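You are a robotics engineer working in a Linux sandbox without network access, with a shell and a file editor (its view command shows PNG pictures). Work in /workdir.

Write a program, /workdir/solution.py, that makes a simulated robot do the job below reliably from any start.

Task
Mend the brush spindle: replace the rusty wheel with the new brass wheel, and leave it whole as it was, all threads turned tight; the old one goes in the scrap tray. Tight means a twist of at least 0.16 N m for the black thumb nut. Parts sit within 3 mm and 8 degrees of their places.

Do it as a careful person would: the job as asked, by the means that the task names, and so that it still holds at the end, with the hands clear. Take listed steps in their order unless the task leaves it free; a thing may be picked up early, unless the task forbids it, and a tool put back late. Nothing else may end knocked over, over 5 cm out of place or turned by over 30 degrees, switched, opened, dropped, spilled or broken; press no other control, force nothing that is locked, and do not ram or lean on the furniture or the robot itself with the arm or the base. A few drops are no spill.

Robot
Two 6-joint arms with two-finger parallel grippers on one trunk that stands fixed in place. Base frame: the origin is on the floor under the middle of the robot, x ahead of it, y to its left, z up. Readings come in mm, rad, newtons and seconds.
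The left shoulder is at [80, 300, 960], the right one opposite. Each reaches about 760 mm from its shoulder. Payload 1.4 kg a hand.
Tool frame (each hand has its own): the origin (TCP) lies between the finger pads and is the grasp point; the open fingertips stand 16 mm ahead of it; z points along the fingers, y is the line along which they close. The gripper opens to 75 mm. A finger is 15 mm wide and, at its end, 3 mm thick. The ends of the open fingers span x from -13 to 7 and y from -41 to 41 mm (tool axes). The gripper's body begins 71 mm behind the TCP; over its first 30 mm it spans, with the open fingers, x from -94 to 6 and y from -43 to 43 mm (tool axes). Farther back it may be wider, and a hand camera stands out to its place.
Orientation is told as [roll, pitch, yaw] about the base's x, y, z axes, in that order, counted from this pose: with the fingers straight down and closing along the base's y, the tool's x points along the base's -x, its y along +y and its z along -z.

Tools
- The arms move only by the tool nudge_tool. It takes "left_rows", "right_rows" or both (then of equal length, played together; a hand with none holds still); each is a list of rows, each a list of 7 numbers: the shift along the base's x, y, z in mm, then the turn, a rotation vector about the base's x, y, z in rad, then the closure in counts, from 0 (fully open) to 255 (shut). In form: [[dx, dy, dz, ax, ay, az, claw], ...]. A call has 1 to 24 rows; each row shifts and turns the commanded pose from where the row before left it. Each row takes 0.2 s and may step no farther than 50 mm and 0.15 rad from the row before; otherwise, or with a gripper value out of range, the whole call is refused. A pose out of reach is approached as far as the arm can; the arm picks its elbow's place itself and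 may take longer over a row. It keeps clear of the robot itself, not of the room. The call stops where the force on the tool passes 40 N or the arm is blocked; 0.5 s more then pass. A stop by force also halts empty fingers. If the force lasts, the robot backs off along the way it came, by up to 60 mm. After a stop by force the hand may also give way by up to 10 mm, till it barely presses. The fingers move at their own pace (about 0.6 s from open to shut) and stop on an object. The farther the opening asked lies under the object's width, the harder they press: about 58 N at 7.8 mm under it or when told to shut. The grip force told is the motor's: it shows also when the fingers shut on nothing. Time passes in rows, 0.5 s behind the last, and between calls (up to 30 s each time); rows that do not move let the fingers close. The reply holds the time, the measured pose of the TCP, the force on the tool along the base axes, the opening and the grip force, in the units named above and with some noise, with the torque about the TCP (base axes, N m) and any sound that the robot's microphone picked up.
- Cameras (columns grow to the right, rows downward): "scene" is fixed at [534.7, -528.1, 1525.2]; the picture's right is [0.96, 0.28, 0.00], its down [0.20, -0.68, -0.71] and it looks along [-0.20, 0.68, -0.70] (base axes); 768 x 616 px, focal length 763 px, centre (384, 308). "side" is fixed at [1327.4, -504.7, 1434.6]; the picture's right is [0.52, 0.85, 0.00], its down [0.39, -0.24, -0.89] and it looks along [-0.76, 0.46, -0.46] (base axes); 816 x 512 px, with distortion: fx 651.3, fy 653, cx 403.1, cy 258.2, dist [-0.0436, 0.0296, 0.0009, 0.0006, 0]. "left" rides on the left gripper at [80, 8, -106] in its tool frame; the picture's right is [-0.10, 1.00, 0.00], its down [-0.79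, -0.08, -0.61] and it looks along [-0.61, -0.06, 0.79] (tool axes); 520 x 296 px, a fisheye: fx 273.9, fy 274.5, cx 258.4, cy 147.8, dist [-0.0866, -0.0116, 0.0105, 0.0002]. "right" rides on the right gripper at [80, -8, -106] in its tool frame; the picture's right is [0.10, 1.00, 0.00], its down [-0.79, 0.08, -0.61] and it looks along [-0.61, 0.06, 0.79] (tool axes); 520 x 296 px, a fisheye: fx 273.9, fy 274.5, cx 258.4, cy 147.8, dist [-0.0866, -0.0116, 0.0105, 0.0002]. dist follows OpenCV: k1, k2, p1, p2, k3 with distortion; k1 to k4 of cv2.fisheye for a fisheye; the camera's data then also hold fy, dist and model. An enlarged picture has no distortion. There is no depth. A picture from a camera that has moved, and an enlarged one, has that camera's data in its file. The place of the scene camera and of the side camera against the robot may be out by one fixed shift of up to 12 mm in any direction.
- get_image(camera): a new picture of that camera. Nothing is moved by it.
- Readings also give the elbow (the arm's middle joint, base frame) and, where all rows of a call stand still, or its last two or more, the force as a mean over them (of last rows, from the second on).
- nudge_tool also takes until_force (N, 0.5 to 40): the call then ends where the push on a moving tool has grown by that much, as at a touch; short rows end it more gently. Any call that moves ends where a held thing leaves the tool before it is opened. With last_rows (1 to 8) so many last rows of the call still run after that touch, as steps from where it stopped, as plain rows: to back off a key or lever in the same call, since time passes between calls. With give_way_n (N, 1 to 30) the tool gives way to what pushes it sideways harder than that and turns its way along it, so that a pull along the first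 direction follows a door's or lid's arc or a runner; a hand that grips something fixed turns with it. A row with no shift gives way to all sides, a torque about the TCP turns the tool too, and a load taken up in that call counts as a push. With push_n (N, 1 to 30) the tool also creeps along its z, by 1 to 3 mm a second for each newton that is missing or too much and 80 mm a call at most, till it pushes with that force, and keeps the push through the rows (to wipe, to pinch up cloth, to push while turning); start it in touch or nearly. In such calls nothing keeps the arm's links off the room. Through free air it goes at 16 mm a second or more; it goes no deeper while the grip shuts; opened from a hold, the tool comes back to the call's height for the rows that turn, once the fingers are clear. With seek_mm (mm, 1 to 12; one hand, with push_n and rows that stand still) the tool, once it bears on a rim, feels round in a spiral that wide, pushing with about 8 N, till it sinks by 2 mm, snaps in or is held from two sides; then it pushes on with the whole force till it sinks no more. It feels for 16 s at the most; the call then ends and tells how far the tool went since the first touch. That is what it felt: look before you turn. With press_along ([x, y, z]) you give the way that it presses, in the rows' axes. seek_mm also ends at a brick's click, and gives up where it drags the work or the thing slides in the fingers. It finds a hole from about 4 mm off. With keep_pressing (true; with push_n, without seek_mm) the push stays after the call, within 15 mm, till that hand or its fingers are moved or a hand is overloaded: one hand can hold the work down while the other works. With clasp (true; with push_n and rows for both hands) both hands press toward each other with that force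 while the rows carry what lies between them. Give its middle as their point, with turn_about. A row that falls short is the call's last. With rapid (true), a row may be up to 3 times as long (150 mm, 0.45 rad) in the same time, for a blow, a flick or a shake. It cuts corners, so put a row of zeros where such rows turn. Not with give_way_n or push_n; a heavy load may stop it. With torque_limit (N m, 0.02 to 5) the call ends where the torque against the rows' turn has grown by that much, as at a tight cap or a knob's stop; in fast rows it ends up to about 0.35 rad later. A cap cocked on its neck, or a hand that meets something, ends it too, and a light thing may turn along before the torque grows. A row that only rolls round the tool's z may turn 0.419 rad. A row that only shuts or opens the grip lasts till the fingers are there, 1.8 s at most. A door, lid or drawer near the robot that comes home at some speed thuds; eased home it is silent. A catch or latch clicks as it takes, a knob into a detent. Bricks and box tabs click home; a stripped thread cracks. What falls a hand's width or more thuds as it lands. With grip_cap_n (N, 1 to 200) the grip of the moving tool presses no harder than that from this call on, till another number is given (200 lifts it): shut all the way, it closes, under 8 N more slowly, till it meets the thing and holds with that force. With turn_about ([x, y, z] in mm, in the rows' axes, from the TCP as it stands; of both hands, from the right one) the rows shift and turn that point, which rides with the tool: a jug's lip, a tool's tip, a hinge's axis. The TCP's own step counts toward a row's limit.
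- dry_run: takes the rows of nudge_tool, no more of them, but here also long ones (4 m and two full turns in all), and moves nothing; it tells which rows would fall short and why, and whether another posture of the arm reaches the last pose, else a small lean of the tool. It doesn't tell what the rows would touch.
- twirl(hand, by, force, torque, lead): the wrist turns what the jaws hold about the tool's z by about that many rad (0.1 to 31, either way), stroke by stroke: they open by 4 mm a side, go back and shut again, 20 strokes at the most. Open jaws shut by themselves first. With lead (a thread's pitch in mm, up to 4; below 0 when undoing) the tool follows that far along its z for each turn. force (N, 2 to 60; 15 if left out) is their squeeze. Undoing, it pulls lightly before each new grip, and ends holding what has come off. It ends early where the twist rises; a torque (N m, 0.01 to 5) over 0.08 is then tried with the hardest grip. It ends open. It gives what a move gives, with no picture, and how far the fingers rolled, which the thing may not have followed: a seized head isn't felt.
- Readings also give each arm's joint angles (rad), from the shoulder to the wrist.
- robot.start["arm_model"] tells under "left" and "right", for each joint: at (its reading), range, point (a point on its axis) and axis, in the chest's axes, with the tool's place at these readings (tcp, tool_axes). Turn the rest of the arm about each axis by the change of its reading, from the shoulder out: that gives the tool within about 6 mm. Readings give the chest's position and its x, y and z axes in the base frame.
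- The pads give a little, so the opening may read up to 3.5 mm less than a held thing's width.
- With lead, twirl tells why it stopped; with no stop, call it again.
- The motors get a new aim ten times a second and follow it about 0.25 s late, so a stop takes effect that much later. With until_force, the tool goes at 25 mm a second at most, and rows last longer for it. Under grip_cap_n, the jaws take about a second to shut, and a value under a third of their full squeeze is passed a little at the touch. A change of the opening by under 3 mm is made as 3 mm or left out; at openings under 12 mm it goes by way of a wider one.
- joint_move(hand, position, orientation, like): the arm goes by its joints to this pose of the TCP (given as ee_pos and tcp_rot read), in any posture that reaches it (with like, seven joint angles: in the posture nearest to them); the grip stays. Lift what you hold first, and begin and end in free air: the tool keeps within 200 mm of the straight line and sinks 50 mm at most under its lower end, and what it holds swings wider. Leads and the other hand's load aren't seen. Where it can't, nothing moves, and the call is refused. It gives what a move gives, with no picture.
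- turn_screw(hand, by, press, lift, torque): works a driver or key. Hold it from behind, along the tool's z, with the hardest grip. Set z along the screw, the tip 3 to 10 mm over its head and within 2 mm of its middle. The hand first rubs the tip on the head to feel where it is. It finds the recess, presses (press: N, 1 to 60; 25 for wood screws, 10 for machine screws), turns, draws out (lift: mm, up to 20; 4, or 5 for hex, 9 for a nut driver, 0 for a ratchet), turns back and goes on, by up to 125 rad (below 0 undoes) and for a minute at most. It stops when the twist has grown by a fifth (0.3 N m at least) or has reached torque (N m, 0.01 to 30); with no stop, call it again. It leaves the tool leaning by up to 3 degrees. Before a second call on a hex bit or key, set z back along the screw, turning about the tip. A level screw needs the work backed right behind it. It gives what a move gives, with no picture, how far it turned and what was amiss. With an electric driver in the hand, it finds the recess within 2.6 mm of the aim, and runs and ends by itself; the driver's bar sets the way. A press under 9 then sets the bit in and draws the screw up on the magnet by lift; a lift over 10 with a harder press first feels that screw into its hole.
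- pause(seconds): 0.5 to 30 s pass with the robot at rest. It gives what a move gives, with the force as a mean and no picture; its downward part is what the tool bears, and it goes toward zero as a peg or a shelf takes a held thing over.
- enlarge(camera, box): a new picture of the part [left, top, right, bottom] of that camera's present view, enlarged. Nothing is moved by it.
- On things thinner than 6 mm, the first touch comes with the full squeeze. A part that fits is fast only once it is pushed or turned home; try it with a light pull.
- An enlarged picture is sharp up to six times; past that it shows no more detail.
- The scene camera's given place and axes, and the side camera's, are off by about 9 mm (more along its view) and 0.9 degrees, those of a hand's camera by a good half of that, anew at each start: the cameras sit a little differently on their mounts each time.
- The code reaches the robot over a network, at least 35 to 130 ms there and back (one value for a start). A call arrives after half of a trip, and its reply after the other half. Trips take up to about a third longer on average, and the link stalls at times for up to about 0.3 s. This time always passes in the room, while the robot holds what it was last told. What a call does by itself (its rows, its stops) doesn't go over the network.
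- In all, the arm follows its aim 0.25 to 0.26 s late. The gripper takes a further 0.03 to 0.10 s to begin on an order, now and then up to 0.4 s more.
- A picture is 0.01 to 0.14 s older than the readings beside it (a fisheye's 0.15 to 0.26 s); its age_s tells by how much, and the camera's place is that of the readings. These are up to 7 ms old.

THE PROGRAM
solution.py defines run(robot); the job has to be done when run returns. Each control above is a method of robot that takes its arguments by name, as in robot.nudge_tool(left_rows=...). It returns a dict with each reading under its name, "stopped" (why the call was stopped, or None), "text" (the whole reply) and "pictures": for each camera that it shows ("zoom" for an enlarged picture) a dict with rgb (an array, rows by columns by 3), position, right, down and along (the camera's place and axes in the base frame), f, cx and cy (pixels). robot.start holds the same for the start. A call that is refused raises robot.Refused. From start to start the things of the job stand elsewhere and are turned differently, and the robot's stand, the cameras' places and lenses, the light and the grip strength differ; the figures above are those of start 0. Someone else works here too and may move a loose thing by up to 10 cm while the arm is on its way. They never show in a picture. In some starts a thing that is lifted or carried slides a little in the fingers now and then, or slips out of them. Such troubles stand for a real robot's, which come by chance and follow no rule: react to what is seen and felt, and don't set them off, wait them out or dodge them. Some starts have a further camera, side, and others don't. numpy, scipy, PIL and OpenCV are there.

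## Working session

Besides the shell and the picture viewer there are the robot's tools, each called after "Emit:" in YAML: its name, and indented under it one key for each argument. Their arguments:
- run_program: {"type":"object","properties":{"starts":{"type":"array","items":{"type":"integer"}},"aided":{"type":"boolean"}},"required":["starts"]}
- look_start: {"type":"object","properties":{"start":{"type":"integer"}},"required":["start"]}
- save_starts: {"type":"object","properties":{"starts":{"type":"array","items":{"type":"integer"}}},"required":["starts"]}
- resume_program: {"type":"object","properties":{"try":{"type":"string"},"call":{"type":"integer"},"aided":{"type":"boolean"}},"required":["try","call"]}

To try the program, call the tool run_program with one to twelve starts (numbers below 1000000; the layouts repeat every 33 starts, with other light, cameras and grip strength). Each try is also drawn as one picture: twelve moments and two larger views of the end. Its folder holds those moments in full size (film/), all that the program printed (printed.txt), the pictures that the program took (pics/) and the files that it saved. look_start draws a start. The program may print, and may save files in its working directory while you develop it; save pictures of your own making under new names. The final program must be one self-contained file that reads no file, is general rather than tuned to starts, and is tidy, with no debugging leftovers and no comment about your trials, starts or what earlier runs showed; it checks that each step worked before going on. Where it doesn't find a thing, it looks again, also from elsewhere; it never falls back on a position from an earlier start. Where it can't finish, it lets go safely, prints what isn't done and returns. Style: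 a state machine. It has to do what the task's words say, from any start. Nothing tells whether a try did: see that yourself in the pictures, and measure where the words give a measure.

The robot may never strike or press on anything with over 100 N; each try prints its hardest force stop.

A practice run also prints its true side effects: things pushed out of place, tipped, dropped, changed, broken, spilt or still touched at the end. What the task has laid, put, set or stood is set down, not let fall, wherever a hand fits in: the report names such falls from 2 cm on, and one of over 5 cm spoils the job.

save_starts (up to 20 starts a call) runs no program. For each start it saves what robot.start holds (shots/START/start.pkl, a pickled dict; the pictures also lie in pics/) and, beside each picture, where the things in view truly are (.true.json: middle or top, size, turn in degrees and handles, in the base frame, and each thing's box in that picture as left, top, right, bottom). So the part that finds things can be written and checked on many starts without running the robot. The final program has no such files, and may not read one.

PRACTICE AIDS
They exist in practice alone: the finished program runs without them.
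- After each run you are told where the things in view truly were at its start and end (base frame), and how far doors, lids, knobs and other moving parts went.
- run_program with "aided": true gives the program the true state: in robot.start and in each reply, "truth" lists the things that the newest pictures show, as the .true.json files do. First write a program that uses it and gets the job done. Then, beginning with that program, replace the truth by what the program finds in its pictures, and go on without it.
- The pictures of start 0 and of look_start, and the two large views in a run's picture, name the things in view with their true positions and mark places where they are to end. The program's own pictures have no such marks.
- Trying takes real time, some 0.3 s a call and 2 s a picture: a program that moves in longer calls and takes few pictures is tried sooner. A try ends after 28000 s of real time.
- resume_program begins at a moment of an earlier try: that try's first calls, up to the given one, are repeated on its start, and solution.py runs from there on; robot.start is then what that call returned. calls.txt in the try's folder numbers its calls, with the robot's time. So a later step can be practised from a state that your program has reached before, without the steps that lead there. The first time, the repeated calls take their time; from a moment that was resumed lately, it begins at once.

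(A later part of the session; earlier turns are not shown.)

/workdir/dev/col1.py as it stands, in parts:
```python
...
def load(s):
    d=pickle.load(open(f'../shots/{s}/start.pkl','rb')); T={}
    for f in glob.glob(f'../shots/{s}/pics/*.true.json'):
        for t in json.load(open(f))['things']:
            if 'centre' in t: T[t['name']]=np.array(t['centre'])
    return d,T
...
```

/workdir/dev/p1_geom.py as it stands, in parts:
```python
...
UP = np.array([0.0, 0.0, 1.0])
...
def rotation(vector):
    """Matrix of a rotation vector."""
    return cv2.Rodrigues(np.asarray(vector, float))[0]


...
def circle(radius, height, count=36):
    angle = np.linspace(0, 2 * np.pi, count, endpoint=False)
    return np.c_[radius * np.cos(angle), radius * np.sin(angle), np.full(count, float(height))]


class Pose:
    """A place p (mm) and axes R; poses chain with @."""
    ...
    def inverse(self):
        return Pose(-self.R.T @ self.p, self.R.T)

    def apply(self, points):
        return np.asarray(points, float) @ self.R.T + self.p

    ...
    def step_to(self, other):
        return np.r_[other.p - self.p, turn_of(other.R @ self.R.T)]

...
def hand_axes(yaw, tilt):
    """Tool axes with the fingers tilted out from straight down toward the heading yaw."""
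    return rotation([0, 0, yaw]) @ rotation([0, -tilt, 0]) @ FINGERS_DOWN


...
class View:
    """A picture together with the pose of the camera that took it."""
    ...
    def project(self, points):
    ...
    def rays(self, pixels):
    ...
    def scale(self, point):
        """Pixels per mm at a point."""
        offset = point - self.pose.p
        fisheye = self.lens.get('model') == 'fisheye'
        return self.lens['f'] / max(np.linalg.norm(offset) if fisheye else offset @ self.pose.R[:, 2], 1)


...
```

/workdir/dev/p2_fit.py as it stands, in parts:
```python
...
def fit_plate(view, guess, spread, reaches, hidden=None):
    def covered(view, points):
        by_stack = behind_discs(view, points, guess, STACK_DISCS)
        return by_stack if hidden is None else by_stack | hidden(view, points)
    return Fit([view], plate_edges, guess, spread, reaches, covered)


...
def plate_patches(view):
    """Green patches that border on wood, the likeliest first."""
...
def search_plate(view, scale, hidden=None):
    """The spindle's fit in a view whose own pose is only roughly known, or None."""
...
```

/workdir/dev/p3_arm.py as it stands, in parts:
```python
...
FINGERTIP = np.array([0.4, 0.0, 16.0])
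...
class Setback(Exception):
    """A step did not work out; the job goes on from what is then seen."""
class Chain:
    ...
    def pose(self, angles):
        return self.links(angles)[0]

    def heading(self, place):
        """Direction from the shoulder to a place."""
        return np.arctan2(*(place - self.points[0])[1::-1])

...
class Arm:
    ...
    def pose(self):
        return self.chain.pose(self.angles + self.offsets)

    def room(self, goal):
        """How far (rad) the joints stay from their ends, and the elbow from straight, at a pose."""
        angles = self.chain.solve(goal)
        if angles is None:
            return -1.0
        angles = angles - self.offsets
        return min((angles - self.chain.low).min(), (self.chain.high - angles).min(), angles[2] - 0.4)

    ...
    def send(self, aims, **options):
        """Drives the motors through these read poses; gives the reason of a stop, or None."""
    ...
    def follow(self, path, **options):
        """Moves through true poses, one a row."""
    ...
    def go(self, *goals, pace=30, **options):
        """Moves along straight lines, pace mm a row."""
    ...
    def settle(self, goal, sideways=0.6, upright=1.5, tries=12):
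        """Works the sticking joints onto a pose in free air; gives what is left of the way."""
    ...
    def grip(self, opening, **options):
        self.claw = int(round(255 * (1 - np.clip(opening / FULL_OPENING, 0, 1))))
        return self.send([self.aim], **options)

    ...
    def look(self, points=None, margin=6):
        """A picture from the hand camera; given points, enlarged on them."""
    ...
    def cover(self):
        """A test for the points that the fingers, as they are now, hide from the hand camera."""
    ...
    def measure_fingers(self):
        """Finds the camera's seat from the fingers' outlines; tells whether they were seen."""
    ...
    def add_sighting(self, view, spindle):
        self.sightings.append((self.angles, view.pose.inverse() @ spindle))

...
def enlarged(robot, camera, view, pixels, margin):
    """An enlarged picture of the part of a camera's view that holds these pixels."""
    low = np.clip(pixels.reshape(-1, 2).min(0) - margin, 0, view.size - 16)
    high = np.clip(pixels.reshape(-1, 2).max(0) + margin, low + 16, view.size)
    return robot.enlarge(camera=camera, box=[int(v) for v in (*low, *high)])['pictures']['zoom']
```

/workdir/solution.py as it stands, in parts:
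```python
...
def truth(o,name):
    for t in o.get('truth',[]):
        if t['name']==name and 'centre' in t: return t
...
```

```bash
cd /workdir; cat dev/p2_fit.py
```

```text
# ---------------------------------------------------------------- fitting edges

BRIGHTER = np.array([0.4, 0.6, 0.0])
REDDER = np.array([1.0, -1.0, 0.0])


class Edges:
    """Points on a body's edges, each with its direction, its outward side and the
    mix of colours that rises outward there (either way, where signed is false)."""

    def __init__(self):
        self.parts = []

    def add(self, points, along, outward, mix, least, signed=True):
        n = len(points)
        self.parts.append([points] + [np.broadcast_to(v, (n, 3)) for v in (along, outward, mix)]
                          + [np.full(n, v) for v in (least, signed, len(self.parts))])

    def add_ring(self, centre, radius, mix, least, count=36, keep=None, signed=True):
        radial = circle(1, 0, count)
        if keep is not None:
            radial = radial[keep(radial)]
        self.add(np.asarray(centre) + radius * radial, np.cross(UP, radial), radial, mix, least, signed)

    def add_line(self, start, end, outward, mix, least, count, signed=True):
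        start, end = np.asarray(start, float), np.asarray(end, float)
        self.add(np.linspace(start, end, count), unit(end - start), outward, mix, least, signed)

    def arrays(self):
        return [np.concatenate(column) for column in zip(*self.parts)]


class Matches:
    """A body's visible edge points and where one view really shows them."""

    def __init__(self, view, edges, pose, reach, hidden=None):
        points, along, outward, mix, least, signed, group = edges.arrays()
        pixels = view.project(pose.apply(points))
        tangent = unit(view.project(pose.apply(points + 0.1 * along)) - pixels)
        normal = np.c_[-tangent[:, 1], tangent[:, 0]]
        side = ((view.project(pose.apply(points + 0.1 * outward)) - pixels) * normal).sum(1)
        normal *= np.where(side < 0, -1, 1)[:, None]
        keep = view.shows(pixels)
        if hidden is not None:
            keep &= ~hidden(view, pose.apply(points))
        width = max(reach * view.scale(pose.apply(points.mean(0))), 2.0)
        steps = np.arange(-width - 1.5, width + 1.6, 0.5)
        spots = (pixels[keep, None, None] + steps[:, None, None] * normal[keep, None, None]
                 + np.array([-1.5, 0, 1.5])[:, None] * tangent[keep, None, None])
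        profile = sum(sample(view.rgb[..., c], spots).mean(2) * mix[keep, c, None] for c in range(3))
        slope = profile[:, 4:] - profile[:, :-4]
        slope = np.where(signed[keep, None], slope, abs(slope))
        steps = steps[2:-2]
        best = np.clip((slope * np.exp(-0.5 * (steps / width) ** 2)).argmax(1), 2, len(steps) - 3)
        row = np.arange(len(best))
        best += np.stack([slope[row, best + k] for k in (-1, 0, 1)], 1).argmax(1) - 1
        before, peak, after = (slope[row, best + k] for k in (-1, 0, 1))
        fraction = np.clip((before - after) / np.minimum(before - 2 * peak + after, -1e-6), -2, 2)
        found = (peak > least[keep]) & (peak >= before) & (peak >= after)
        self.view, self.visible = view, group[keep]
        self.points, self.normal, self.group = points[keep][found], normal[keep][found], group[keep][found]
        self.pixels = pixels[keep][found] + (steps[best] + fraction / 4)[found, None] * self.normal

    def misses(self, pose):
        return ((self.view.project(pose.apply(self.points)) - self.pixels) * self.normal).sum(1)


class Fit:
    """A body's pose drawn onto the edges in some views.

    model(view, pose) gives the Edges; spread is how far the guess may be out (three
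    shifts in mm, three turns in rad); reaches are the ever narrower searches in mm."""

    def __init__(self, views, model, guess, spread, reaches, hidden=None, tolerance=0.25):
        spread = np.maximum(np.asarray(spread, float), 1e-6)
        probe = np.diag([0.01] * 3 + [1e-4] * 3)
        pose = guess
        for reach in reaches:
            self.matches = [Matches(view, model(view, pose), pose, reach, hidden) for view in views]
            scale = np.concatenate([np.full(len(m.points), m.view.scale(pose.p)) for m in self.matches])
            for width in np.maximum(np.array([0.6, 0.4, 0.25, 0.15, 0.15]) * reach, 0.4 * tolerance):
                miss = self.misses(pose) / scale
                slopes = np.stack([(self.misses(pose.changed(d)) / scale - miss) / d.sum() for d in probe], 1)
                weight = 1 / (1 + (miss / width) ** 2) ** 2 / (3 * width) ** 2
                normal = slopes.T @ (slopes * weight[:, None]) + np.diag(spread ** -2)
                pull = slopes.T @ (weight * miss) + guess.step_to(pose) / spread ** 2
                pose = pose.changed(-np.linalg.solve(normal, pull))
        good = abs(self.misses(pose)) < np.maximum(tolerance * scale, 0.8)
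        self.pose, self.doubt = pose, np.sqrt(np.diag(np.linalg.inv(normal)))
        self.hits = np.concatenate([m.group for m in self.matches])[good]
        self.visible = np.concatenate([m.visible for m in self.matches])
        self.count = len(self.hits)
        self.share = self.count / max(len(self.visible), 1)

    def misses(self, pose):
        return np.concatenate([m.misses(pose) for m in self.matches])


def behind_discs(view, points, pose, discs):
    """Which points are hidden by a turned body, given as (height, radius) discs."""
    back = pose.inverse()
    eye, points = back.apply(view.pose.p), back.apply(points)
    hidden = np.zeros(len(points), bool)
    for height, radius in discs:
        way = (height - points[:, 2]) / (eye[2] - points[:, 2])
        hidden |= (way > 0) & (way < 1) & (flat_distance(points + (eye - points) * way[:, None], [0, 0]) < radius)
    return hidden


# ---------------------------------------------------------------- the spindle

PLATE_TOP = 11.5
PLATE_HALF = np.array([68.0, 50.0])
PLATE_HOLES = np.array([[x * 56.08, y * 38.06, PLATE_TOP] for x, y in ((1, 1), (1, -1), (-1, -1), (-1, 1))])
PLATE_HOLE_RADIUS = 4.42
SHAFT_TOP = 110.0
STACK_TOP = 120.0
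STACK_DISCS = [(12, 37), (30, 31), (50, 27), (63, 30), (76, 30), (89, 30), (102, 20), (119, 19)]


def plate_edges(view, pose):
    """The four bolt holes and those sides of the plate that stand against the board."""
    eye = pose.inverse().apply(view.pose.p)
    edges = Edges()
    for hole in PLATE_HOLES:
        edges.add_ring(hole, PLATE_HOLE_RADIUS, BRIGHTER, 7, 24)
    for axis, sign in itertools.product((0, 1), (1, -1)):
        if sign * eye[axis] < PLATE_HALF[axis]:
            outward, along = sign * np.eye(3)[axis], np.eye(3)[1 - axis] * (PLATE_HALF[1 - axis] - 15)
            middle = outward * PLATE_HALF[axis] + UP * PLATE_TOP
            edges.add_line(middle - along, middle + along, outward, REDDER, 6, 25)
    return edges


def fit_plate(view, guess, spread, reaches, hidden=None):
    def covered(view, points):
        by_stack = behind_discs(view, points, guess, STACK_DISCS)
        return by_stack if hidden is None else by_stack | hidden(view, points)
    return Fit([view], plate_edges, guess, spread, reaches, covered)


def plate_green(view):
    red, blue = view.hues()
    return (red < -0.19) & (blue < -0.05)


def plate_patches(view):
    """Green patches that border on wood, the likeliest first."""
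    red, blue = view.hues()
    wood = (red > 0.1) & (red < 0.5) & (blue < -0.15) & (blue > -0.55)
    green = cv2.morphologyEx(plate_green(view).astype(np.uint8), cv2.MORPH_OPEN, np.ones((3, 3)))
    rated = []
    for patch in blobs(green, 150):
        mask = np.zeros_like(green)
        mask[patch[:, 1], patch[:, 0]] = 1
        rim = cv2.dilate(mask, np.ones((15, 15))) > cv2.dilate(mask, np.ones((7, 7)))
        if wood[rim].mean() > 0.15:
            rated.append((wood[rim].mean() * np.sqrt(len(patch)), patch))
    return [patch for _, patch in sorted(rated, key=lambda entry: -entry[0])]


def hole_spots(view, radius):
    """Middles of dark ovals of about that many pixels' radius that lie in green."""
    level, green = view.rgb[..., 1], plate_green(view).astype(np.float32)
    size = int(3.2 * radius) | 1
    around = cv2.morphologyEx(level, cv2.MORPH_CLOSE, cv2.getStructuringElement(cv2.MORPH_ELLIPSE, (size, size)))
    rated = []
    for patch in blobs(level < 0.72 * around, 0.6 * radius ** 2):
        axes = 2 * np.sqrt(np.maximum(np.linalg.eigvalsh(np.cov(patch.T)), 1e-6))
        in_green = sample(green, patch.mean(0) + circle(1.5 * axes[1], 0)[:, :2]).mean()
        full = len(patch) / (np.pi * axes.prod())
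        if axes[0] > 0.35 * axes[1] and axes[1] < 1.9 * radius and in_green > 0.6 and full > 0.8:
            rated.append((in_green * full, patch.mean(0)))
    return np.array([spot for _, spot in sorted(rated, key=lambda entry: -entry[0])[:6]])


def search_plate(view, scale, hidden=None):
    """The spindle's fit in a view whose own pose is only roughly known, or None."""
    spots = hole_spots(view, PLATE_HOLE_RADIUS * scale)
    green = plate_green(view).astype(np.float32)
    rim = circle(1, 0, 60)
    rim = rim / abs(rim[:, :2] / PLATE_HALF).max(1, keepdims=True)
    guesses = []
    for (i, j), (a, b) in itertools.product(itertools.permutations(range(len(spots)), 2),
                                            ((0, 1), (0, 3), (0, 2), (1, 3))):
        ends = view.at_height(spots[[i, j]], view.pose.p[2] - 1) - view.pose.p
        seen, known = ends[1] - ends[0], PLATE_HOLES[b] - PLATE_HOLES[a]
        R = rotation(UP * (np.arctan2(seen[1], seen[0]) - np.arctan2(known[1], known[0])))
        pose = Pose(view.pose.p + ends[0] * np.linalg.norm(known) / np.linalg.norm(seen) - R @ PLATE_HOLES[a], R)
        inside, outside = (sample(green, view.project(pose.apply(k * rim + UP * PLATE_TOP))).mean()
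                           for k in (0.88, 1.2))
        guesses.append((inside - outside, pose))
    spread = np.array([30, 30, 30, 0.06, 0.06, 0.2])
    for _, pose in sorted(guesses, key=lambda entry: -entry[0])[:3]:
        gaps = np.linalg.norm(view.project(pose.apply(PLATE_HOLES))[:, None] - spots, axis=2)
        paired = gaps.min(1) < 14 * scale

        def misses(step):
            pixels = view.project(pose.changed(step).apply(PLATE_HOLES[paired]))
            return np.r_[(pixels - spots[gaps.argmin(1)[paired]]).ravel(), step / spread]

        start = pose.changed(least_squares(misses, np.zeros(6), x_scale=spread).x)
        fit = fit_plate(view, start, spread, (4, 2, 1, 0.7), hidden)
        if fit.share > 0.55 and fit.count >= 65:
            return fit
    return None
```

```bash
cd /workdir; cat dev/p3_arm.py; cat dev/devlog.py; cat mont.py
```

```text
# ---------------------------------------------------------------- the arms

JOINTS = [0, 1, 3, 4, 5, 6]
FULL_OPENING = 75.0
FINGERTIP = np.array([0.4, 0.0, 16.0])
# A finger's outline as the hand camera sees it; y counts from its pad.
FINGER_LINES = [((-3.0, 0.06, 16), (4.0, 0.06, 16), -1),
                ((-8.16, -0.06, 12), (-21.98, 0.23, -3), -1),
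                ((6.34, 3.24, 13), (6.37, 5.89, -2), 1)]
# A finger's sections: z, how far it reaches toward -x, its thickness.
FINGER_SECTIONS = [(16.5, -5.5, 3.5), (-4, -24, 7), (-30, -46, 19), (-55, -80, 31), (-71, -94, 36)]


class Setback(Exception):
    """A step did not work out; the job goes on from what is then seen."""


class Chain:
    """An arm's joints as robot.start describes them."""

    def __init__(self, start, side):
        model, chest = start['arm_model'][side], np.array(start['chest position'], float)
        self.at = np.array(model['at'])[JOINTS]
        self.low, self.high = np.array(model['range'])[JOINTS].T
        self.points = np.array(model['point'])[JOINTS] + chest
        self.axes = unit(np.array(model['axis'], float)[JOINTS])
        u, _, v = np.linalg.svd(np.array(model['tool_axes']).T)
        self.tool = Pose(model['tcp'] + chest, u @ v)

    def links(self, angles):
        R, shift, points, axes = np.eye(3), np.zeros(3), [], []
        for point, axis, change in zip(self.points, self.axes, angles - self.at):
            points.append(R @ point + shift)
            axes.append(R @ axis)
            R = R @ rotation(axis * change)
            shift = points[-1] - R @ point
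        return Pose(shift, R) @ self.tool, np.array(points), np.array(axes)

    def pose(self, angles):
        return self.links(angles)[0]

    def heading(self, place):
        """Direction from the shoulder to a place."""
        return np.arctan2(*(place - self.points[0])[1::-1])

    def solve(self, goal, seed=None):
        """Joint angles for a pose, their ranges aside; None where it lies too far."""
        if seed is None:
            seed = [self.heading(goal.p) * self.axes[0, 2], 0.6, 1.4, 1.0, np.pi / 2, 0]
        angles, weights = np.array(seed, float), np.array([1, 1, 1, 200, 200, 200])
        for _ in range(40):
            pose, points, axes = self.links(angles)
            miss = pose.step_to(goal) * weights
            if np.linalg.norm(miss) < 0.02:
                return angles
            slopes = np.vstack([np.cross(axes, pose.p - points).T, 200 * axes.T])
            step = slopes.T @ np.linalg.solve(slopes @ slopes.T + 9 * np.eye(6), miss)
            angles += step * min(1, 0.5 / abs(step).max())
            angles[2] = max(angles[2], 0.1)
        return None


class Arm:
    """One arm, moved by true poses: it knows its joints' offsets and its camera's seat."""

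    def __init__(self, robot, side):
        self.robot, self.side = robot, side
        self.chain = Chain(robot.start, side)
        self.offsets = np.zeros(6)
        self.lens = robot.start['pictures'][side]
        self.note(robot.start)
        self.told_mount = self.mount = self.reading.inverse() @ camera_pose(self.lens)
        self.aim = self.reading
        self.claw = 0
        self.finger_matches, self.sightings = [], []

    def note(self, reply):
        side = self.side
        axes = Rotation.from_euler('xyz', reply[side + '_tcp_rot']).as_matrix() @ FINGERS_DOWN
        self.reading = Pose(reply[side + '_ee_pos'], axes)
        read = np.array(reply[side + '_joint angles'])[JOINTS]
        solved = self.chain.solve(self.reading, read)
        self.angles = read if solved is None else solved
        self.opening = reply[side + '_opening']
        self.force = np.array(reply[side + '_ft_force'])
        self.moment = np.array(reply[side + '_moment'])

    @property
    def pose(self):
        return self.chain.pose(self.angles + self.offsets)

    def room(self, goal):
        """How far (rad) the joints stay from their ends, and the elbow from straight, at a pose."""
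        angles = self.chain.solve(goal)
        if angles is None:
            return -1.0
        angles = angles - self.offsets
        return min((angles - self.chain.low).min(), (self.chain.high - angles).min(), angles[2] - 0.4)

    # ---- moving

    def send(self, aims, **options):
        """Drives the motors through these read poses; gives the reason of a stop, or None."""
        for first in range(0, len(aims), 24):
            rows = []
            for aim in aims[first:first + 24]:
                rows.append([*map(float, self.aim.step_to(aim)), self.claw])
                self.aim = aim
            reply = self.robot.nudge_tool(**{self.side + '_rows': rows}, **options)
            self.note(reply)
            if reply['stopped']:
                self.aim = self.reading
                return reply['stopped']
        return None

    def follow(self, path, **options):
        """Moves through true poses, one a row."""
        aims, last, angles = [], self.aim, self.angles + self.offsets
        for pose in path:
            angles = self.chain.solve(pose, angles)
            if angles is None:
                raise Setback('the %s arm does not reach' % self.side)
            aim = self.chain.pose(angles - self.offsets)
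            step = last.step_to(aim)
            count = int(max(np.linalg.norm(step[:3]) / 48, np.linalg.norm(step[3:]) / 0.147)) + 1
            aims += [last.changed(step * (k + 1) / count) for k in range(count)]
            last = aim
        return self.send(aims, **options)

    def go(self, *goals, pace=30, **options):
        """Moves along straight lines, pace mm a row."""
        path, start = [], self.pose
        for goal in goals:
            turns = [Rotation.from_matrix(pose.R @ FINGERS_DOWN).as_euler('ZYX') for pose in (start, goal)]
            count = int(max(np.linalg.norm(goal.p - start.p) / pace, np.linalg.norm(turns[1] - turns[0]) / 0.14)) + 1
            for k in np.arange(1, count + 1) / count:
                axes = Rotation.from_euler('ZYX', turns[0] + k * (turns[1] - turns[0])).as_matrix()
                path.append(Pose(start.p + k * (goal.p - start.p), axes @ FINGERS_DOWN))
            start = goal
        return self.follow(path, **options)

    def settle(self, goal, sideways=0.6, upright=1.5, tries=12):
        """Works the sticking joints onto a pose in free air; gives what is left of the way."""
        for attempt in range(tries):
            miss = self.pose.step_to(goal)
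            ease = 1 + max(attempt - 5, 0) / 6
            if np.linalg.norm(miss[:2]) < sideways * ease and abs(miss[2]) < upright * ease:
                break
            if self.send([self.aim.changed(0.6 * miss)]):
                break
        return self.pose.step_to(goal)

    def grip(self, opening, **options):
        self.claw = int(round(255 * (1 - np.clip(opening / FULL_OPENING, 0, 1))))
        return self.send([self.aim], **options)

    # ---- seeing

    def view(self):
        """Where the hand camera looks now, without a picture."""
        return View(self.lens, self.pose @ self.mount)

    def look(self, points=None, margin=6):
        """A picture from the hand camera; given points, enlarged on them."""
        if points is None:
            reply = self.robot.get_image(camera=self.side)
            picture = reply['pictures'][self.side]
        else:
            picture = enlarged(self.robot, self.side, self.view(), self.view().project(points), margin)
        return View(picture, self.pose @ self.mount)

    def finger_points(self):
        """Corners of both fingers in the tool frame."""
        pad = self.opening / 2
        return np.array([[[[x, side * y, z] for x in (7.5, back) for y in (pad, pad + thick)]
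                          for z, back, thick in FINGER_SECTIONS] for side in (1, -1)])

    def cover(self):
        """A test for the points that the fingers, as they are now, hide from the hand camera."""
        fingers = self.pose.apply(self.finger_points())

        def hidden(view, points):
            mask = np.zeros(view.size[::-1], np.uint8)
            for finger in view.project(fingers):
                for near, far in zip(finger, finger[1:]):
                    corners = np.clip(np.vstack([near, far]), -5000, 5000).astype(np.int32)
                    cv2.fillConvexPoly(mask, cv2.convexHull(corners), 1)
            return sample(cv2.dilate(mask, np.ones((7, 7))), view.project(points)) > 0
        return hidden

    # ---- calibration

    def measure_fingers(self):
        """Finds the camera's seat from the fingers' outlines; tells whether they were seen."""
        pad, tool = self.opening / 2, self.pose
        edges = Edges()
        for side, (start, end, outward) in itertools.product((1, -1), FINGER_LINES):
            mirror = np.array([1, side, 1])
            edges.add_line(np.add(start, [0, pad, 0]) * mirror, np.add(end, [0, pad, 0]) * mirror,
                           [0, side * outward, 0], BRIGHTER, 8, 14)
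        view = self.look(tool.apply(edges.arrays()[0]), 22)
        fits = [Fit([view], lambda *_: edges, tool.shifted(tool.R @ [x, y, 0]), [6, 6, 6, 0.01, 0.01, 0.01],
                    (6, 3, 1.5, 0.7)) for x, y in ((0, 0), (7, 0), (-7, 0), (0, 6), (0, -6))]
        fit = max(fits, key=lambda fit: fit.count)
        if fit.share < 0.6 or min(np.bincount(fit.hits, minlength=6)[[2, 5]]) < 5:
            return False
        self.mount = fit.pose.inverse() @ view.pose
        matches = fit.matches[0]
        matches.view = View(view.lens, Pose())
        self.finger_matches.append(matches)
        return True

    def add_sighting(self, view, spindle):
        self.sightings.append((self.angles, view.pose.inverse() @ spindle))

    def calibrate(self, spindle):
        """Fits joint offsets, camera seat and the level spindle to all that was sighted.

        Gives the spindle's pose and the worst miss (mm) of a sighting."""
        yaw = np.arctan2(spindle.R[1, 0], spindle.R[0, 0])
        spread = np.array([0.035] * 6 + [4, 4, 4, 0.007, 0.007, 0.007] + [40, 40, 40, 1])
        middle = Pose(UP * 70)

        def unpack(x):
            return x[:6], self.told_mount.changed(x[6:12]), Pose(spindle.p + x[12:15], rotation(UP * (yaw + x[15])))

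        def sighting_misses(x):
            offsets, mount, place = unpack(x)
            return np.array([(self.chain.pose(angles + offsets) @ mount @ seen @ middle).step_to(place @ middle)
                             for angles, seen in self.sightings]).reshape(-1, 6)

        def misses(x):
            fingers = [m.misses(unpack(x)[1].inverse()) / 2 for m in self.finger_matches]
            return np.concatenate([(sighting_misses(x) / [0.7, 0.7, 0.5, 0.003, 0.003, 0.003]).ravel(),
                                   x / spread, *fingers])

        first = np.r_[self.offsets, self.told_mount.step_to(self.mount), np.zeros(4)]
        x = least_squares(misses, first, loss='soft_l1', f_scale=2, x_scale=spread).x
        self.offsets, self.mount, place = unpack(x)
        return place, np.linalg.norm(sighting_misses(x)[:, :3], axis=1).max()


def enlarged(robot, camera, view, pixels, margin):
    """An enlarged picture of the part of a camera's view that holds these pixels."""
    low = np.clip(pixels.reshape(-1, 2).min(0) - margin, 0, view.size - 16)
    high = np.clip(pixels.reshape(-1, 2).max(0) + margin, low + 16, view.size)
    return robot.enlarge(camera=camera, box=[int(v) for v in (*low, *high)])['pictures']['zoom']


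# ---- development only
import pickle as _pickle, traceback as _tb
np.set_printoptions(precision=2,suppress=True,linewidth=170)
class _Logged:
    def __init__(s,robot): s._r=robot; s.start=robot.start; s.Refused=robot.Refused; s.log=[]; s.tag=''; s.last=robot.start; s.truth={}
    def __getattr__(s,name):
        def call(**k):
            o=getattr(s._r,name)(**k)
            if 'left_ee_pos' in o: s.last=o
            for t in o.get('truth',[]):
                if 'centre' in t: s.truth[t['name']]=t
            s.log.append((name,s.tag,k,{a:b for a,b in o.items() if a!='pictures'},o['pictures']))
            return o
        return call
_run=run
def run(robot):
    r=_Logged(robot)
    try: _run(r)
    except Exception: _tb.print_exc(file=__import__('sys').stdout)
    finally: _pickle.dump((robot.start,r.log,globals().get('DEV')),open('log.pkl','wb'))
import sys
from PIL import Image, ImageDraw
def mont(files,out,cols=3,h=520,label=True):
    ims=[]
    for f in files:
        im=Image.open(f).convert('RGB') if isinstance(f,str) else Image.fromarray(f)
        im=im.resize((int(im.width*h/im.height),h),Image.LANCZOS)
        if label and isinstance(f,str): ImageDraw.Draw(im).text((3,3),f.split('/')[-1],fill=(255,255,0))
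        ims.append(im)
    rows=[ims[i:i+cols] for i in range(0,len(ims),cols)]
    W=Image.new('RGB',(max(sum(i.width for i in r) for r in rows),h*len(rows)))
    for j,r in enumerate(rows):
        x=0
        for i in r: W.paste(i,(x,j*h)); x+=i.width
    W.save(out)
if __name__=='__main__':
    mont(sys.argv[4:],sys.argv[1],int(sys.argv[2]),int(sys.argv[3]))
```

View /workdir/start0/pics/000_scene.png

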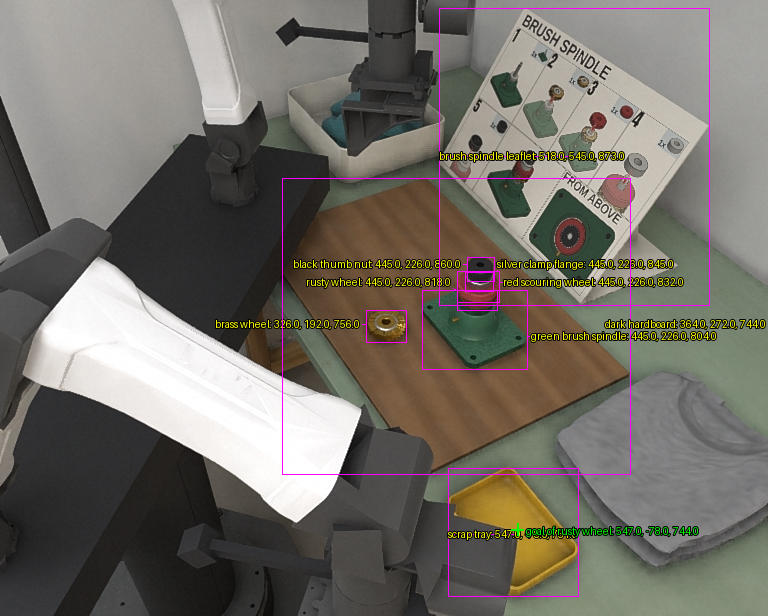

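```bash
cd /workdir; cat dev/exp3.py; cat dev/t1.py; cat dev/col1.py | head -30; cat shots/0/pics/000_scene.true.json | head -c 1800
```

```text
def run(robot):
    D=Dev(robot); K=Kin(robot.start,'left'); np.set_printoptions(precision=1,suppress=True,linewidth=160)
    S=np.array(truth(robot.start,'green brush spindle')['centre'][:2])
    D.move('right',[300,-250,1000],R0)
    R=rv([0,0,1.5])@R0; D.move('left',[380,330,950.],R); D.move('left',[*S,895.],R)
    for kind in['pause','zero']:
      for d in[[0,0,10],[0,0,-10],[-8,0,0],[8,0,0],[0,0,3],[0,0,-3],[0,5,0],[0,-5,0]]:
        D.step('left',d,tag='step')
        for i in range(6):
            if kind=='pause': D.call('pause','pause',seconds=.5 if i<4 else 3)
            else: D.step('left',[0,0,0],tag='zero',still=0 if i<4 else 12)
    for ax in[2,0,1]:
        for sg in [1]*10+[-1]*20+[1]*10: D.step('left',np.eye(3)[ax]*.5*sg,tag='ramp%d'%ax)
    D.save()
for f in['p1_geom.py','p2_fit.py','p3_arm.py']: exec(open(f).read())
exec(open('col1.py').read().split("if __name__")[0].split('\n',1)[1])
import time
for s in range(33):
    d,T=load(s); out=[]
    for cam in['left','scene','side']:
        v=View(d['pictures'][cam]); P=plate_patches(v); u=v.project(T['green brush spindle']-[0,0,40])
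        out.append([int(np.linalg.norm(p.mean(0)-u)) for p in P])
    print(s,out,end='; ')
print()
for r in['004_start0','004_start2']:
    st,log=pickle.load(open(f'../runs/{r}/log.pkl','rb')); t=time.time()
    for l in log:
        if l[1] in('cal','sc'):
            v=View(l[4]['zoom']); f=search_plate(v,v.scale(np.array([480,190,760.])))
            print(None if f is None else (f.count,round(f.share,2)),end=' ')
            if l[1]=='sc' and f: print(f.pose.p,f.doubt)
    print(time.time()-t)
exec(open('p1_geom.py').read())
import pickle,json,glob
np.set_printoptions(precision=2,suppress=True,linewidth=170)
def load(s):
    d=pickle.load(open(f'../shots/{s}/start.pkl','rb')); T={}
    for f in glob.glob(f'../shots/{s}/pics/*.true.json'):
        for t in json.load(open(f))['things']:
            if 'centre' in t: T[t['name']]=np.array(t['centre'])
    return d,T
if __name__=='__main__':
  out={}
  for s in range(33):
    d,T=load(s); S=T['green brush spindle']*[1,1,0]; Y=rotation([0,0,-np.pi/4])
    for cam in['scene','side','left']:
        v=View(d['pictures'][cam]); a,b=v.hues(); g=v.rgb[...,1]
        def add(n,P,sel):
            u=v.project(P); k=v.shows(u)
            if k.sum()<10: return
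            X=np.c_[sample(a,u[k]),sample(b,u[k]),sample(g,u[k])]; X=X[sel(X)]
            if len(X)>5: out.setdefault((n,cam),[]).append(np.median(X,0))
        gr=lambda x0,x1,y0,y1,z:np.array([[x,y,z] for x in np.linspace(x0,x1,25) for y in np.linspace(y0,y1,25)])@Y.T
        add('plate',S+gr(-60,60,-45,45,761),lambda X:X[:,0]<-.15)
        add('wood',S+gr(-300,150,-170,-70,749),lambda X:X[:,0]>.12)
        add('table',S+gr(450,520,-170,200,740),lambda X:X[:,0]<-.03)
        add('red',S+gr(-30,30,-30,30,835),lambda X:X[:,0]>.6)
        add('brass',T['brass wheel']+gr(-25,25,-25,25,5),lambda X:X[:,1]<-.55)
        if 'scrap tray' in T: add('tray',T['scrap tray']+gr(-40,40,-30,30,-5),lambda X:X[:,1]<-.55)
  for k in sorted(out): X=np.array(out[k]); print(k,len(X),X.min(0),np.median(X,0),X.max(0))
{"time_s": 0.0, "things": [{"name": "brass wheel", "centre": [326.0, 192.0, 756.0], "size": [56.0, 56.0, 14.0], "yaw": -11.0, "tilt": 0, "foot_top_z": [749.0, 763.0], "box": [366, 310, 406, 342]}, {"name": "red scouring wheel", "centre": [445.0, 226.0, 832.0], "size": [56.0, 56.0, 14.0], "yaw": -45.0, "tilt": 0, "foot_top_z": [825.0, 839.0], "box": [457, 271, 499, 302]}, {"name": "silver clamp flange", "centre": [445.0, 226.0, 845.0], "size": [36.0, 36.0, 12.0], "yaw": -45.0, "tilt": 0, "foot_top_z": [839.0, 851.0], "box": [465, 272, 493, 291]}, {"name": "black thumb nut", "centre": [445.0, 226.0, 860.0], "size": [34.0, 34.0, 18.0], "yaw": -45.0, "tilt": 0, "foot_top_z": [851.0, 869.0], "box": [467, 257, 494, 281]}, {"name": "rusty wheel", "centre": [445.0, 226.0, 818.0], "size": [56.0, 56.0, 14.0], "yaw": -45.0, "tilt": 0, "foot_top_z": [811.0, 825.0], "box": [457, 290, 497, 310]}, {"name": "scrap tray", "top": [547.0, -78.0, 744.0], "size": [122.0, 88.0], "yaw": -44.0}, {"name":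 "funnel", "centre": [438.0, -509.0, 872.0], "size": [135.0, 115.0, 125.0], "yaw": -5.0, "tilt": 0, "foot_top_z": [810.0, 935.0]}, {"name": "dark hardboard", "centre": [364.0, 272.0, 744.0], "size": [530.0, 330.0, 9.0], "yaw": -45.0, "tilt": 0, "foot_top_z": [740.0, 749.0], "box": [282, 178, 630, 474]}, {"name": "scrap tray", "centre": [547.0, -78.0, 751.0], "size": [130.0, 96.0, 22.0], "yaw": -44.0, "tilt": 0, "foot_top_z": [740.0, 762.0], "box": [448, 468, 578, 596]}, {"name": "green brush spindle", "centre": [445.0, 226.0, 804.0], "size": [136.0, 100.0, 110.0], "yaw": -45.0, "tilt": 0, "foot_top_z": [749.0, 859.0], "box": [422, 290, 527, 369]}, {"name": "waste jar", "centre": [615.0, -573.0, 884.0], "size": [96.0, 96.0, 148.0], "yaw": -55.0, "tilt": 0, "foot_top_z": [810.0, 958.0]}, {"name":
```

```bash
cd /workdir; python3 - <<'E'
import pickle,numpy as np
for s in range(33):
    import json
    t={x['name']:x for x in json.load(open(f'shots/{s}/pics/000_scene.true.json'))} if isinstance(json.load(open(f'shots/{s}/pics/000_scene.true.json')),list) else None
    if t is None:
        d=json.load(open(f'shots/{s}/pics/000_scene.true.json')); print(d.keys()); break
    st=pickle.load(open(f'shots/{s}/start.pkl','rb'))
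    g=lambda n:[round(v) for v in t[n]['centre'][:2]] if n in t else None
    print(s,g('green brush spindle'),g('brass wheel'),g('scrap tray'),np.round(st['left_ee_pos']),np.round(st['right_ee_pos']))
E
```

```text
dict_keys(['time_s', 'things'])
```

```bash
cd /workdir/dev; python3 - <<'E'
exec(open('col1.py').read().split("if __name__")[0])
for s in range(33):
    d,T=load(s)
    g=lambda n:T[n][:2].round().astype(int).tolist() if n in T else None
    print(s,g('green brush spindle'),g('brass wheel'),g('scrap tray'),np.round(d['left_ee_pos']).astype(int).tolist(),np.round(d['right_ee_pos']).astype(int).tolist(), np.round(d['pictures']['scene']['position']).tolist(), np.round(d['chest position']).tolist())
E
```

```text
0 [445, 226] [326, 192] [547, -78] [261, 294, 1002] [400, -297, 884] [535.0, -528.0, 1525.0] [0.0, -0.0, 960.0]
1 [445, 156] [303, 335] [559, -150] [321, 231, 1002] [271, -24, 1002] [430.0, -644.0, 1457.0] [-0.0, -0.0, 960.0]
2 [516, 156] [322, 307] [605, -129] [289, 268, 1002] [272, -34, 1003] [680.0, -398.0, 1613.0] [0.0, 0.0, 960.0]
3 [481, 191] [395, 347] [554, -102] [294, 266, 1002] [271, -31, 1002] [402.0, -882.0, 1684.0] [-0.0, -0.0, 960.0]
4 [516, 226] [435, 366] [631, -83] [276, 282, 1002] [275, 1, 1001] [784.0, -357.0, 1599.0] [0.0, -0.0, 960.0]
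5 [481, 191] [298, 210] [580, -100] [303, 253, 1003] [273, 2, 1001] [256.0, -45.0, 1758.0] [-0.0, -0.0, 960.0]
6 [481, 120] [408, 274] [603, -200] [302, 255, 1002] [272, -30, 1003] [365.0, -300.0, 1764.0] [-0.0, -0.0, 960.0]
7 [516, 156] [459, 316] None [319, 231, 1002] [272, -29, 1003] [438.0, -316.0, 1752.0] [-0.0, 0.0, 960.0]
8 [516, 226] [450, 339] [625, -87] [272, 285, 1034] [271, -11, 1003] [295.0, -9.0, 1744.0] [0.0, 0.0, 960.0]
9 [516, 156] [391, 124] [611, -132] [316, 237, 1003] [271, -25, 1003] [317.0, -30.0, 1764.0] [-0.0, -0.0, 960.0]
10 [516, 156] [361, 332] [604, -122] [309, 247, 1003] [268, -44, 1003] [322.0, -373.0, 2074.0] [-0.0, 0.0, 960.0]
11 [481, 191] [352, 168] [611, -128] [283, 276, 1002] [263, -60, 1003] [250.0, -34.0, 1800.0] [-0.0, 0.0, 960.0]
12 [375, 156] [255, 343] [488, -153] [295, 295, 1002] [272, -27, 1003] [87.0, -218.0, 2070.0] [0.0, -0.0, 960.0]
13 [516, 156] [410, 291] None [312, 246, 1003] [268, -49, 1002] [573.0, -636.0, 1459.0] [-0.0, 0.0, 960.0]
14 [516, 226] [416, 353] None [307, 249, 1003] [270, -32, 1003] [498.0, -704.0, 1869.0] [0.0, -0.0, 960.0]
15 [516, 226] [401, 405] [625, -85] [264, 294, 1002] [396, -298, 884] [591.0, -658.0, 1397.0] [0.0, 0.0, 960.0]
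16 [481, 120] [390, 297] [580, -169] [300, 258, 1002] [268, -50, 1003] [465.0, -589.0, 1560.0] [-0.0, 0.0, 960.0]
17 [516, 156] [438, 327] [605, -144] [330, 221, 1003] [270, -35, 1002] [750.0, -631.0, 1401.0] [-0.0, -0.0, 960.0]
18 [516, 156] [398, 285] None [333, 296, 1002] [267, -60, 1002] [314.0, -80.0, 1777.0] [-0.0, -0.0, 960.0]
19 [516, 156] [308, 242] [616, -136] [305, 253, 1002] [269, -46, 1002] [242.0, -152.0, 1737.0] [-0.0, -0.0, 960.0]
20 [516, 156] [303, 240] None [330, 222, 1003] [271, -27, 1002] [634.0, -245.0, 1716.0] [0.0, -0.0, 960.0]
21 [481, 191] [370, 243] [590, -117] [278, 283, 1002] [271, -34, 1003] [582.0, -600.0, 1475.0] [0.0, -0.0, 960.0]
22 [552, 262] [446, 381] [681, -58] [277, 286, 1002] [399, -297, 883] [482.0, -268.0, 1787.0] [-0.0, 0.0, 960.0]
23 [516, 156] [368, 190] [593, -138] [282, 181, 1002] [267, -55, 1002] [594.0, -281.0, 1713.0] [-0.0, -0.0, 960.0]
24 [375, 156] [231, 243] [480, -151] [301, 257, 1002] [272, -24, 1003] [47.0, -300.0, 2028.0] [0.0, -0.0, 960.0]
25 [481, 120] [290, 224] [567, -159] [345, 246, 1003] [264, -69, 1003] [659.0, -982.0, 1545.0] [-0.0, 0.0, 960.0]
26 [445, 156] [315, 195] [557, -153] [328, 225, 1030] [271, -28, 1003] [117.0, -24.0, 1760.0] [-0.0, -0.0, 960.0]
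27 [516, 156] [434, 252] None [286, 173, 1002] [269, -36, 1002] [607.0, -709.0, 1895.0] [-0.0, -0.0, 960.0]
28 [516, 156] [471, 310] [597, -135] [280, 184, 1002] [280, -15, 1001] [802.0, -500.0, 1520.0] [0.0, -0.0, 960.0]
29 [481, 191] [284, 252] [576, -115] [282, 279, 1002] [270, -7, 1002] [121.0, -82.0, 2129.0] [-0.0, 0.0, 960.0]
30 [516, 226] [429, 341] [625, -103] [257, 299, 1002] [272, -26, 1003] [265.0, -133.0, 1764.0] [0.0, 0.0, 960.0]
31 [481, 191] [382, 354] [603, -129] [284, 276, 1002] [272, -18, 1002] [578.0, -491.0, 1583.0] [0.0, -0.0, 960.0]
32 [516, 156] [341, 305] [616, -148] [328, 219, 1003] [272, -22, 1003] [227.0, -59.0, 1790.0] [-0.0, 0.0, 960.0]
```

```bash
cd /workdir/dev; cat > p5_job0.py <<'E'


TILT = 0.26


def hand_at(point, yaw, tilt=TILT):
    """The tool pose that brings the fingertips' middle to a point."""
    axes = hand_axes(yaw, tilt)
    return Pose(point - axes @ FINGERTIP, axes)


def aimed_at(arm, point, yaw, tilt, height, ahead):
    """A tool pose whose camera is that much above the point and sees it that far (rad) from straight down."""
    axes = hand_axes(yaw, tilt)
    eye = point + UP * height - rotation(UP * yaw)[:, 0] * height * np.tan(ahead)
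    return Pose(eye - axes @ arm.mount.p, axes)


class Job0:
    def __init__(self, robot):
        self.robot = robot
        self.left, self.right = Arm(robot, 'left'), Arm(robot, 'right')
        self.spindle = None

    def spot_spindle(self):
        arm = self.left
        for camera in ('left', 'scene', 'side'):
            if camera not in self.robot.start['pictures']:
                continue
            view = arm.look() if camera == 'left' else View(self.robot.get_image(camera=camera)['pictures'][camera])
            for patch in plate_patches(view)[:2]:
                span = np.ptp(patch, axis=0).max()
                zoom = View(enlarged(self.robot, camera, view, patch, 0.25 * span), None)
                if camera == 'left':
                    zoom.pose = arm.pose @ arm.mount @ (arm.reading @ arm.told_mount).inverse() @ zoom.pose
                pixels = zoom.project(view.pose.p + view.rays(patch))
                fit = search_plate(zoom, np.ptp(pixels, axis=0).max() / 150)
                if fit:
                    print('spindle from', camera, fit.pose.p)
                    return fit.pose
        raise Setback('no spindle')

    def sight_spindle(self, arm):
        view = arm.look(self.spindle.apply(PLATE_HOLES * [1.3, 1.3, 1]), 8)
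        fit = fit_plate(view, self.spindle, [4, 4, 4, 0.02, 0.02, 0.02], (4, 2, 1, 0.7), arm.cover())
        if fit.share < 0.6 or fit.count < 65:
            fit = search_plate(view, view.scale(self.spindle.p), arm.cover())
        return view, fit

    def calibrate(self):
        arm = self.left
        self.spindle = self.spot_spindle()
        for k, (turn, tilt, height, ahead) in enumerate([(0, 0.2, 290, 0.6), (0.7, 0.26, 270, 0.62), (-0.7, 0.26, 270, 0.62), (0, 0.45, 240, 0.85),
                                          (0, 0.1, 280, 0.42), (1.1, 0.26, 260, 0.6), (-1.1, 0.26, 260, 0.6)]):
            goal = aimed_at(arm, self.spindle.p, arm.chain.heading(self.spindle.p) + turn, tilt, height, ahead)
            print('room', arm.room(goal), goal.p)
            if arm.room(goal) < 0.03:
                continue
            arm.go(goal)
            arm.send([arm.aim])
            if k in (0, 3):
                print('fingers', arm.measure_fingers())
            view, fit = self.sight_spindle(arm)
            if fit:
                arm.add_sighting(view, fit.pose)
                self.spindle, worst = arm.calibrate(fit.pose)
                print(fit.count, round(fit.share, 2), self.spindle.p, round(worst, 2), np.degrees(arm.offsets), arm.told_mount.step_to(arm.mount)[:3])
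            else:
                print('no fit')
E
python3 - <<'E'
import pickle,numpy as np
st,log=pickle.load(open('/workdir/runs/004_start0/log.pkl','rb'))
for l in log:
    if 'zoom' in l[4]:
        z=l[4]['zoom']; print(l[0],l[2],{k:v for k,v in z.items() if k!='rgb'},z['rgb'].shape)
        n=globals().get('n',0)+1
        if n>3: break
E
```

```text
enlarge {'camera': 'left', 'box': [140, 60, 380, 200]} {'position': array([ 182. ,  303.4, 1107.5]), 'right': array([ 0.1013,  0.9948, -0.0101]), 'down': array([ 0.7873, -0.074 ,  0.6121]), 'along': array([ 0.6082, -0.0699, -0.7907]), 'f': 515.5, 'cx': 255.6, 'cy': 300.3, 'age_s': 0.223} (520, 520, 3)
enlarge {'camera': 'left', 'box': [196, 44, 349, 219]} {'position': array([ 301.4,  222.7, 1014.1]), 'right': array([0.1015, 0.9948, 0.008 ]), 'down': array([ 0.8131, -0.0876,  0.5754]), 'along': array([ 0.5731, -0.0519, -0.8179]), 'f': 735.6, 'cx': 214.6, 'cy': 313.0, 'age_s': 0.227} (520, 520, 3)
enlarge {'camera': 'left', 'box': [208, 3, 359, 170]} {'position': array([ 338.5,  154.6, 1024.5]), 'right': array([-0.2994,  0.9539,  0.0241]), 'down': array([0.7393, 0.2159, 0.6379]), 'along': array([ 0.6033,  0.2089, -0.7697]), 'f': 706.1, 'cx': 175.6, 'cy': 459.0, 'age_s': 0.22} (520, 520, 3)
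enlarge {'camera': 'left', 'box': [194, 30, 346, 201]} {'position': array([ 355.7,  125.8, 1021.3]), 'right': array([-0.6448,  0.7642,  0.0178]), 'down': array([0.6256, 0.5141, 0.5868]), 'along': array([ 0.4393,  0.3895, -0.8096]), 'f': 745.0, 'cx': 221.3, 'cy': 366.3, 'age_s': 0.199} (520, 520, 3)
```

```bash
cd /workdir/dev; python3 - <<'E'
s=open('p5_job0.py').read()
s=s.replace("""                zoom = View(enlarged(self.robot, camera, view, patch, 0.25 * span), None)
                if camera == 'left':
                    zoom.pose = arm.pose @ arm.mount @ (arm.reading @ arm.told_mount).inverse() @ zoom.pose
""","""                zoom = View(enlarged(self.robot, camera, view, patch, 0.25 * span), view.pose)
""")
open('p5_job0.py','w').write(s)
E
cat > exp4.py <<'E'

DEV={}
def show(robot,names=('black thumb nut','green brush spindle')):
    return [(n.split()[-1],robot.truth[n]['centre'],robot.truth[n]['yaw'],robot.truth[n]['tilt']) for n in names if n in robot.truth]
def run(robot):
    J=Job0(robot); L=J.left; Rr=J.right
    Rr.go(Pose([300,-250,1000],hand_axes(0,0)),pace=45)
    J.calibrate()
    S=J.spindle; h=L.chain.heading(S.p)
    DEV.update(S=(S.p,S.R),offsets=L.offsets,mount=(L.mount.p,L.mount.R))
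    print('true',show(robot))
    tip=S.p+UP*106
    for y in np.arange(-2,2.1,.25): print(round(y,2),round(L.room(hand_at(tip,h+y)),2),end='; ')
    print()
    y0=h-0.8
    L.grip(50)
    L.go(hand_at(tip+UP*50,y0)); L.go(hand_at(tip+UP*22,y0),pace=10); print(L.settle(hand_at(tip+UP*22,y0)))
    robot.tag='above'; L.look(S.apply(circle(35,100)))
    L.go(hand_at(tip,y0),pace=6); print(L.settle(hand_at(tip,y0)))
    robot.tag='at'; L.look(S.apply(circle(35,100)))
    for k in range(8):
        L.grip(0,grip_cap_n=25); L.send([L.aim]*3)
        print('grip',L.opening,robot.last['left_gripper_force'],L.force,L.moment,L.pose.apply(FINGERTIP)-tip)
        base=L.aim
        path=[hand_at(tip,y0+a) for a in np.linspace(0,1.6,13)[1:]]
        for i in range(0,12,4):
            st=L.follow(path[i:i+4]); print('  ',st,L.force,L.moment,L.pose.apply(FINGERTIP)-tip,np.degrees(L.pose.step_to(path[i+3])[3:]),L.opening)
        L.grip(44); robot.tag='stroke%d'%k; L.look(S.apply(circle(35,100)))
        print(k,show(robot),robot.last['text'][-150:] if k==0 else '')
        L.go(hand_at(tip,y0)); print(L.settle(hand_at(tip,y0)))
E
cat p1_geom.py p2_fit.py p3_arm.py p5_job0.py exp4.py devlog.py > ../solution.py
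```

```text
(no output)
```

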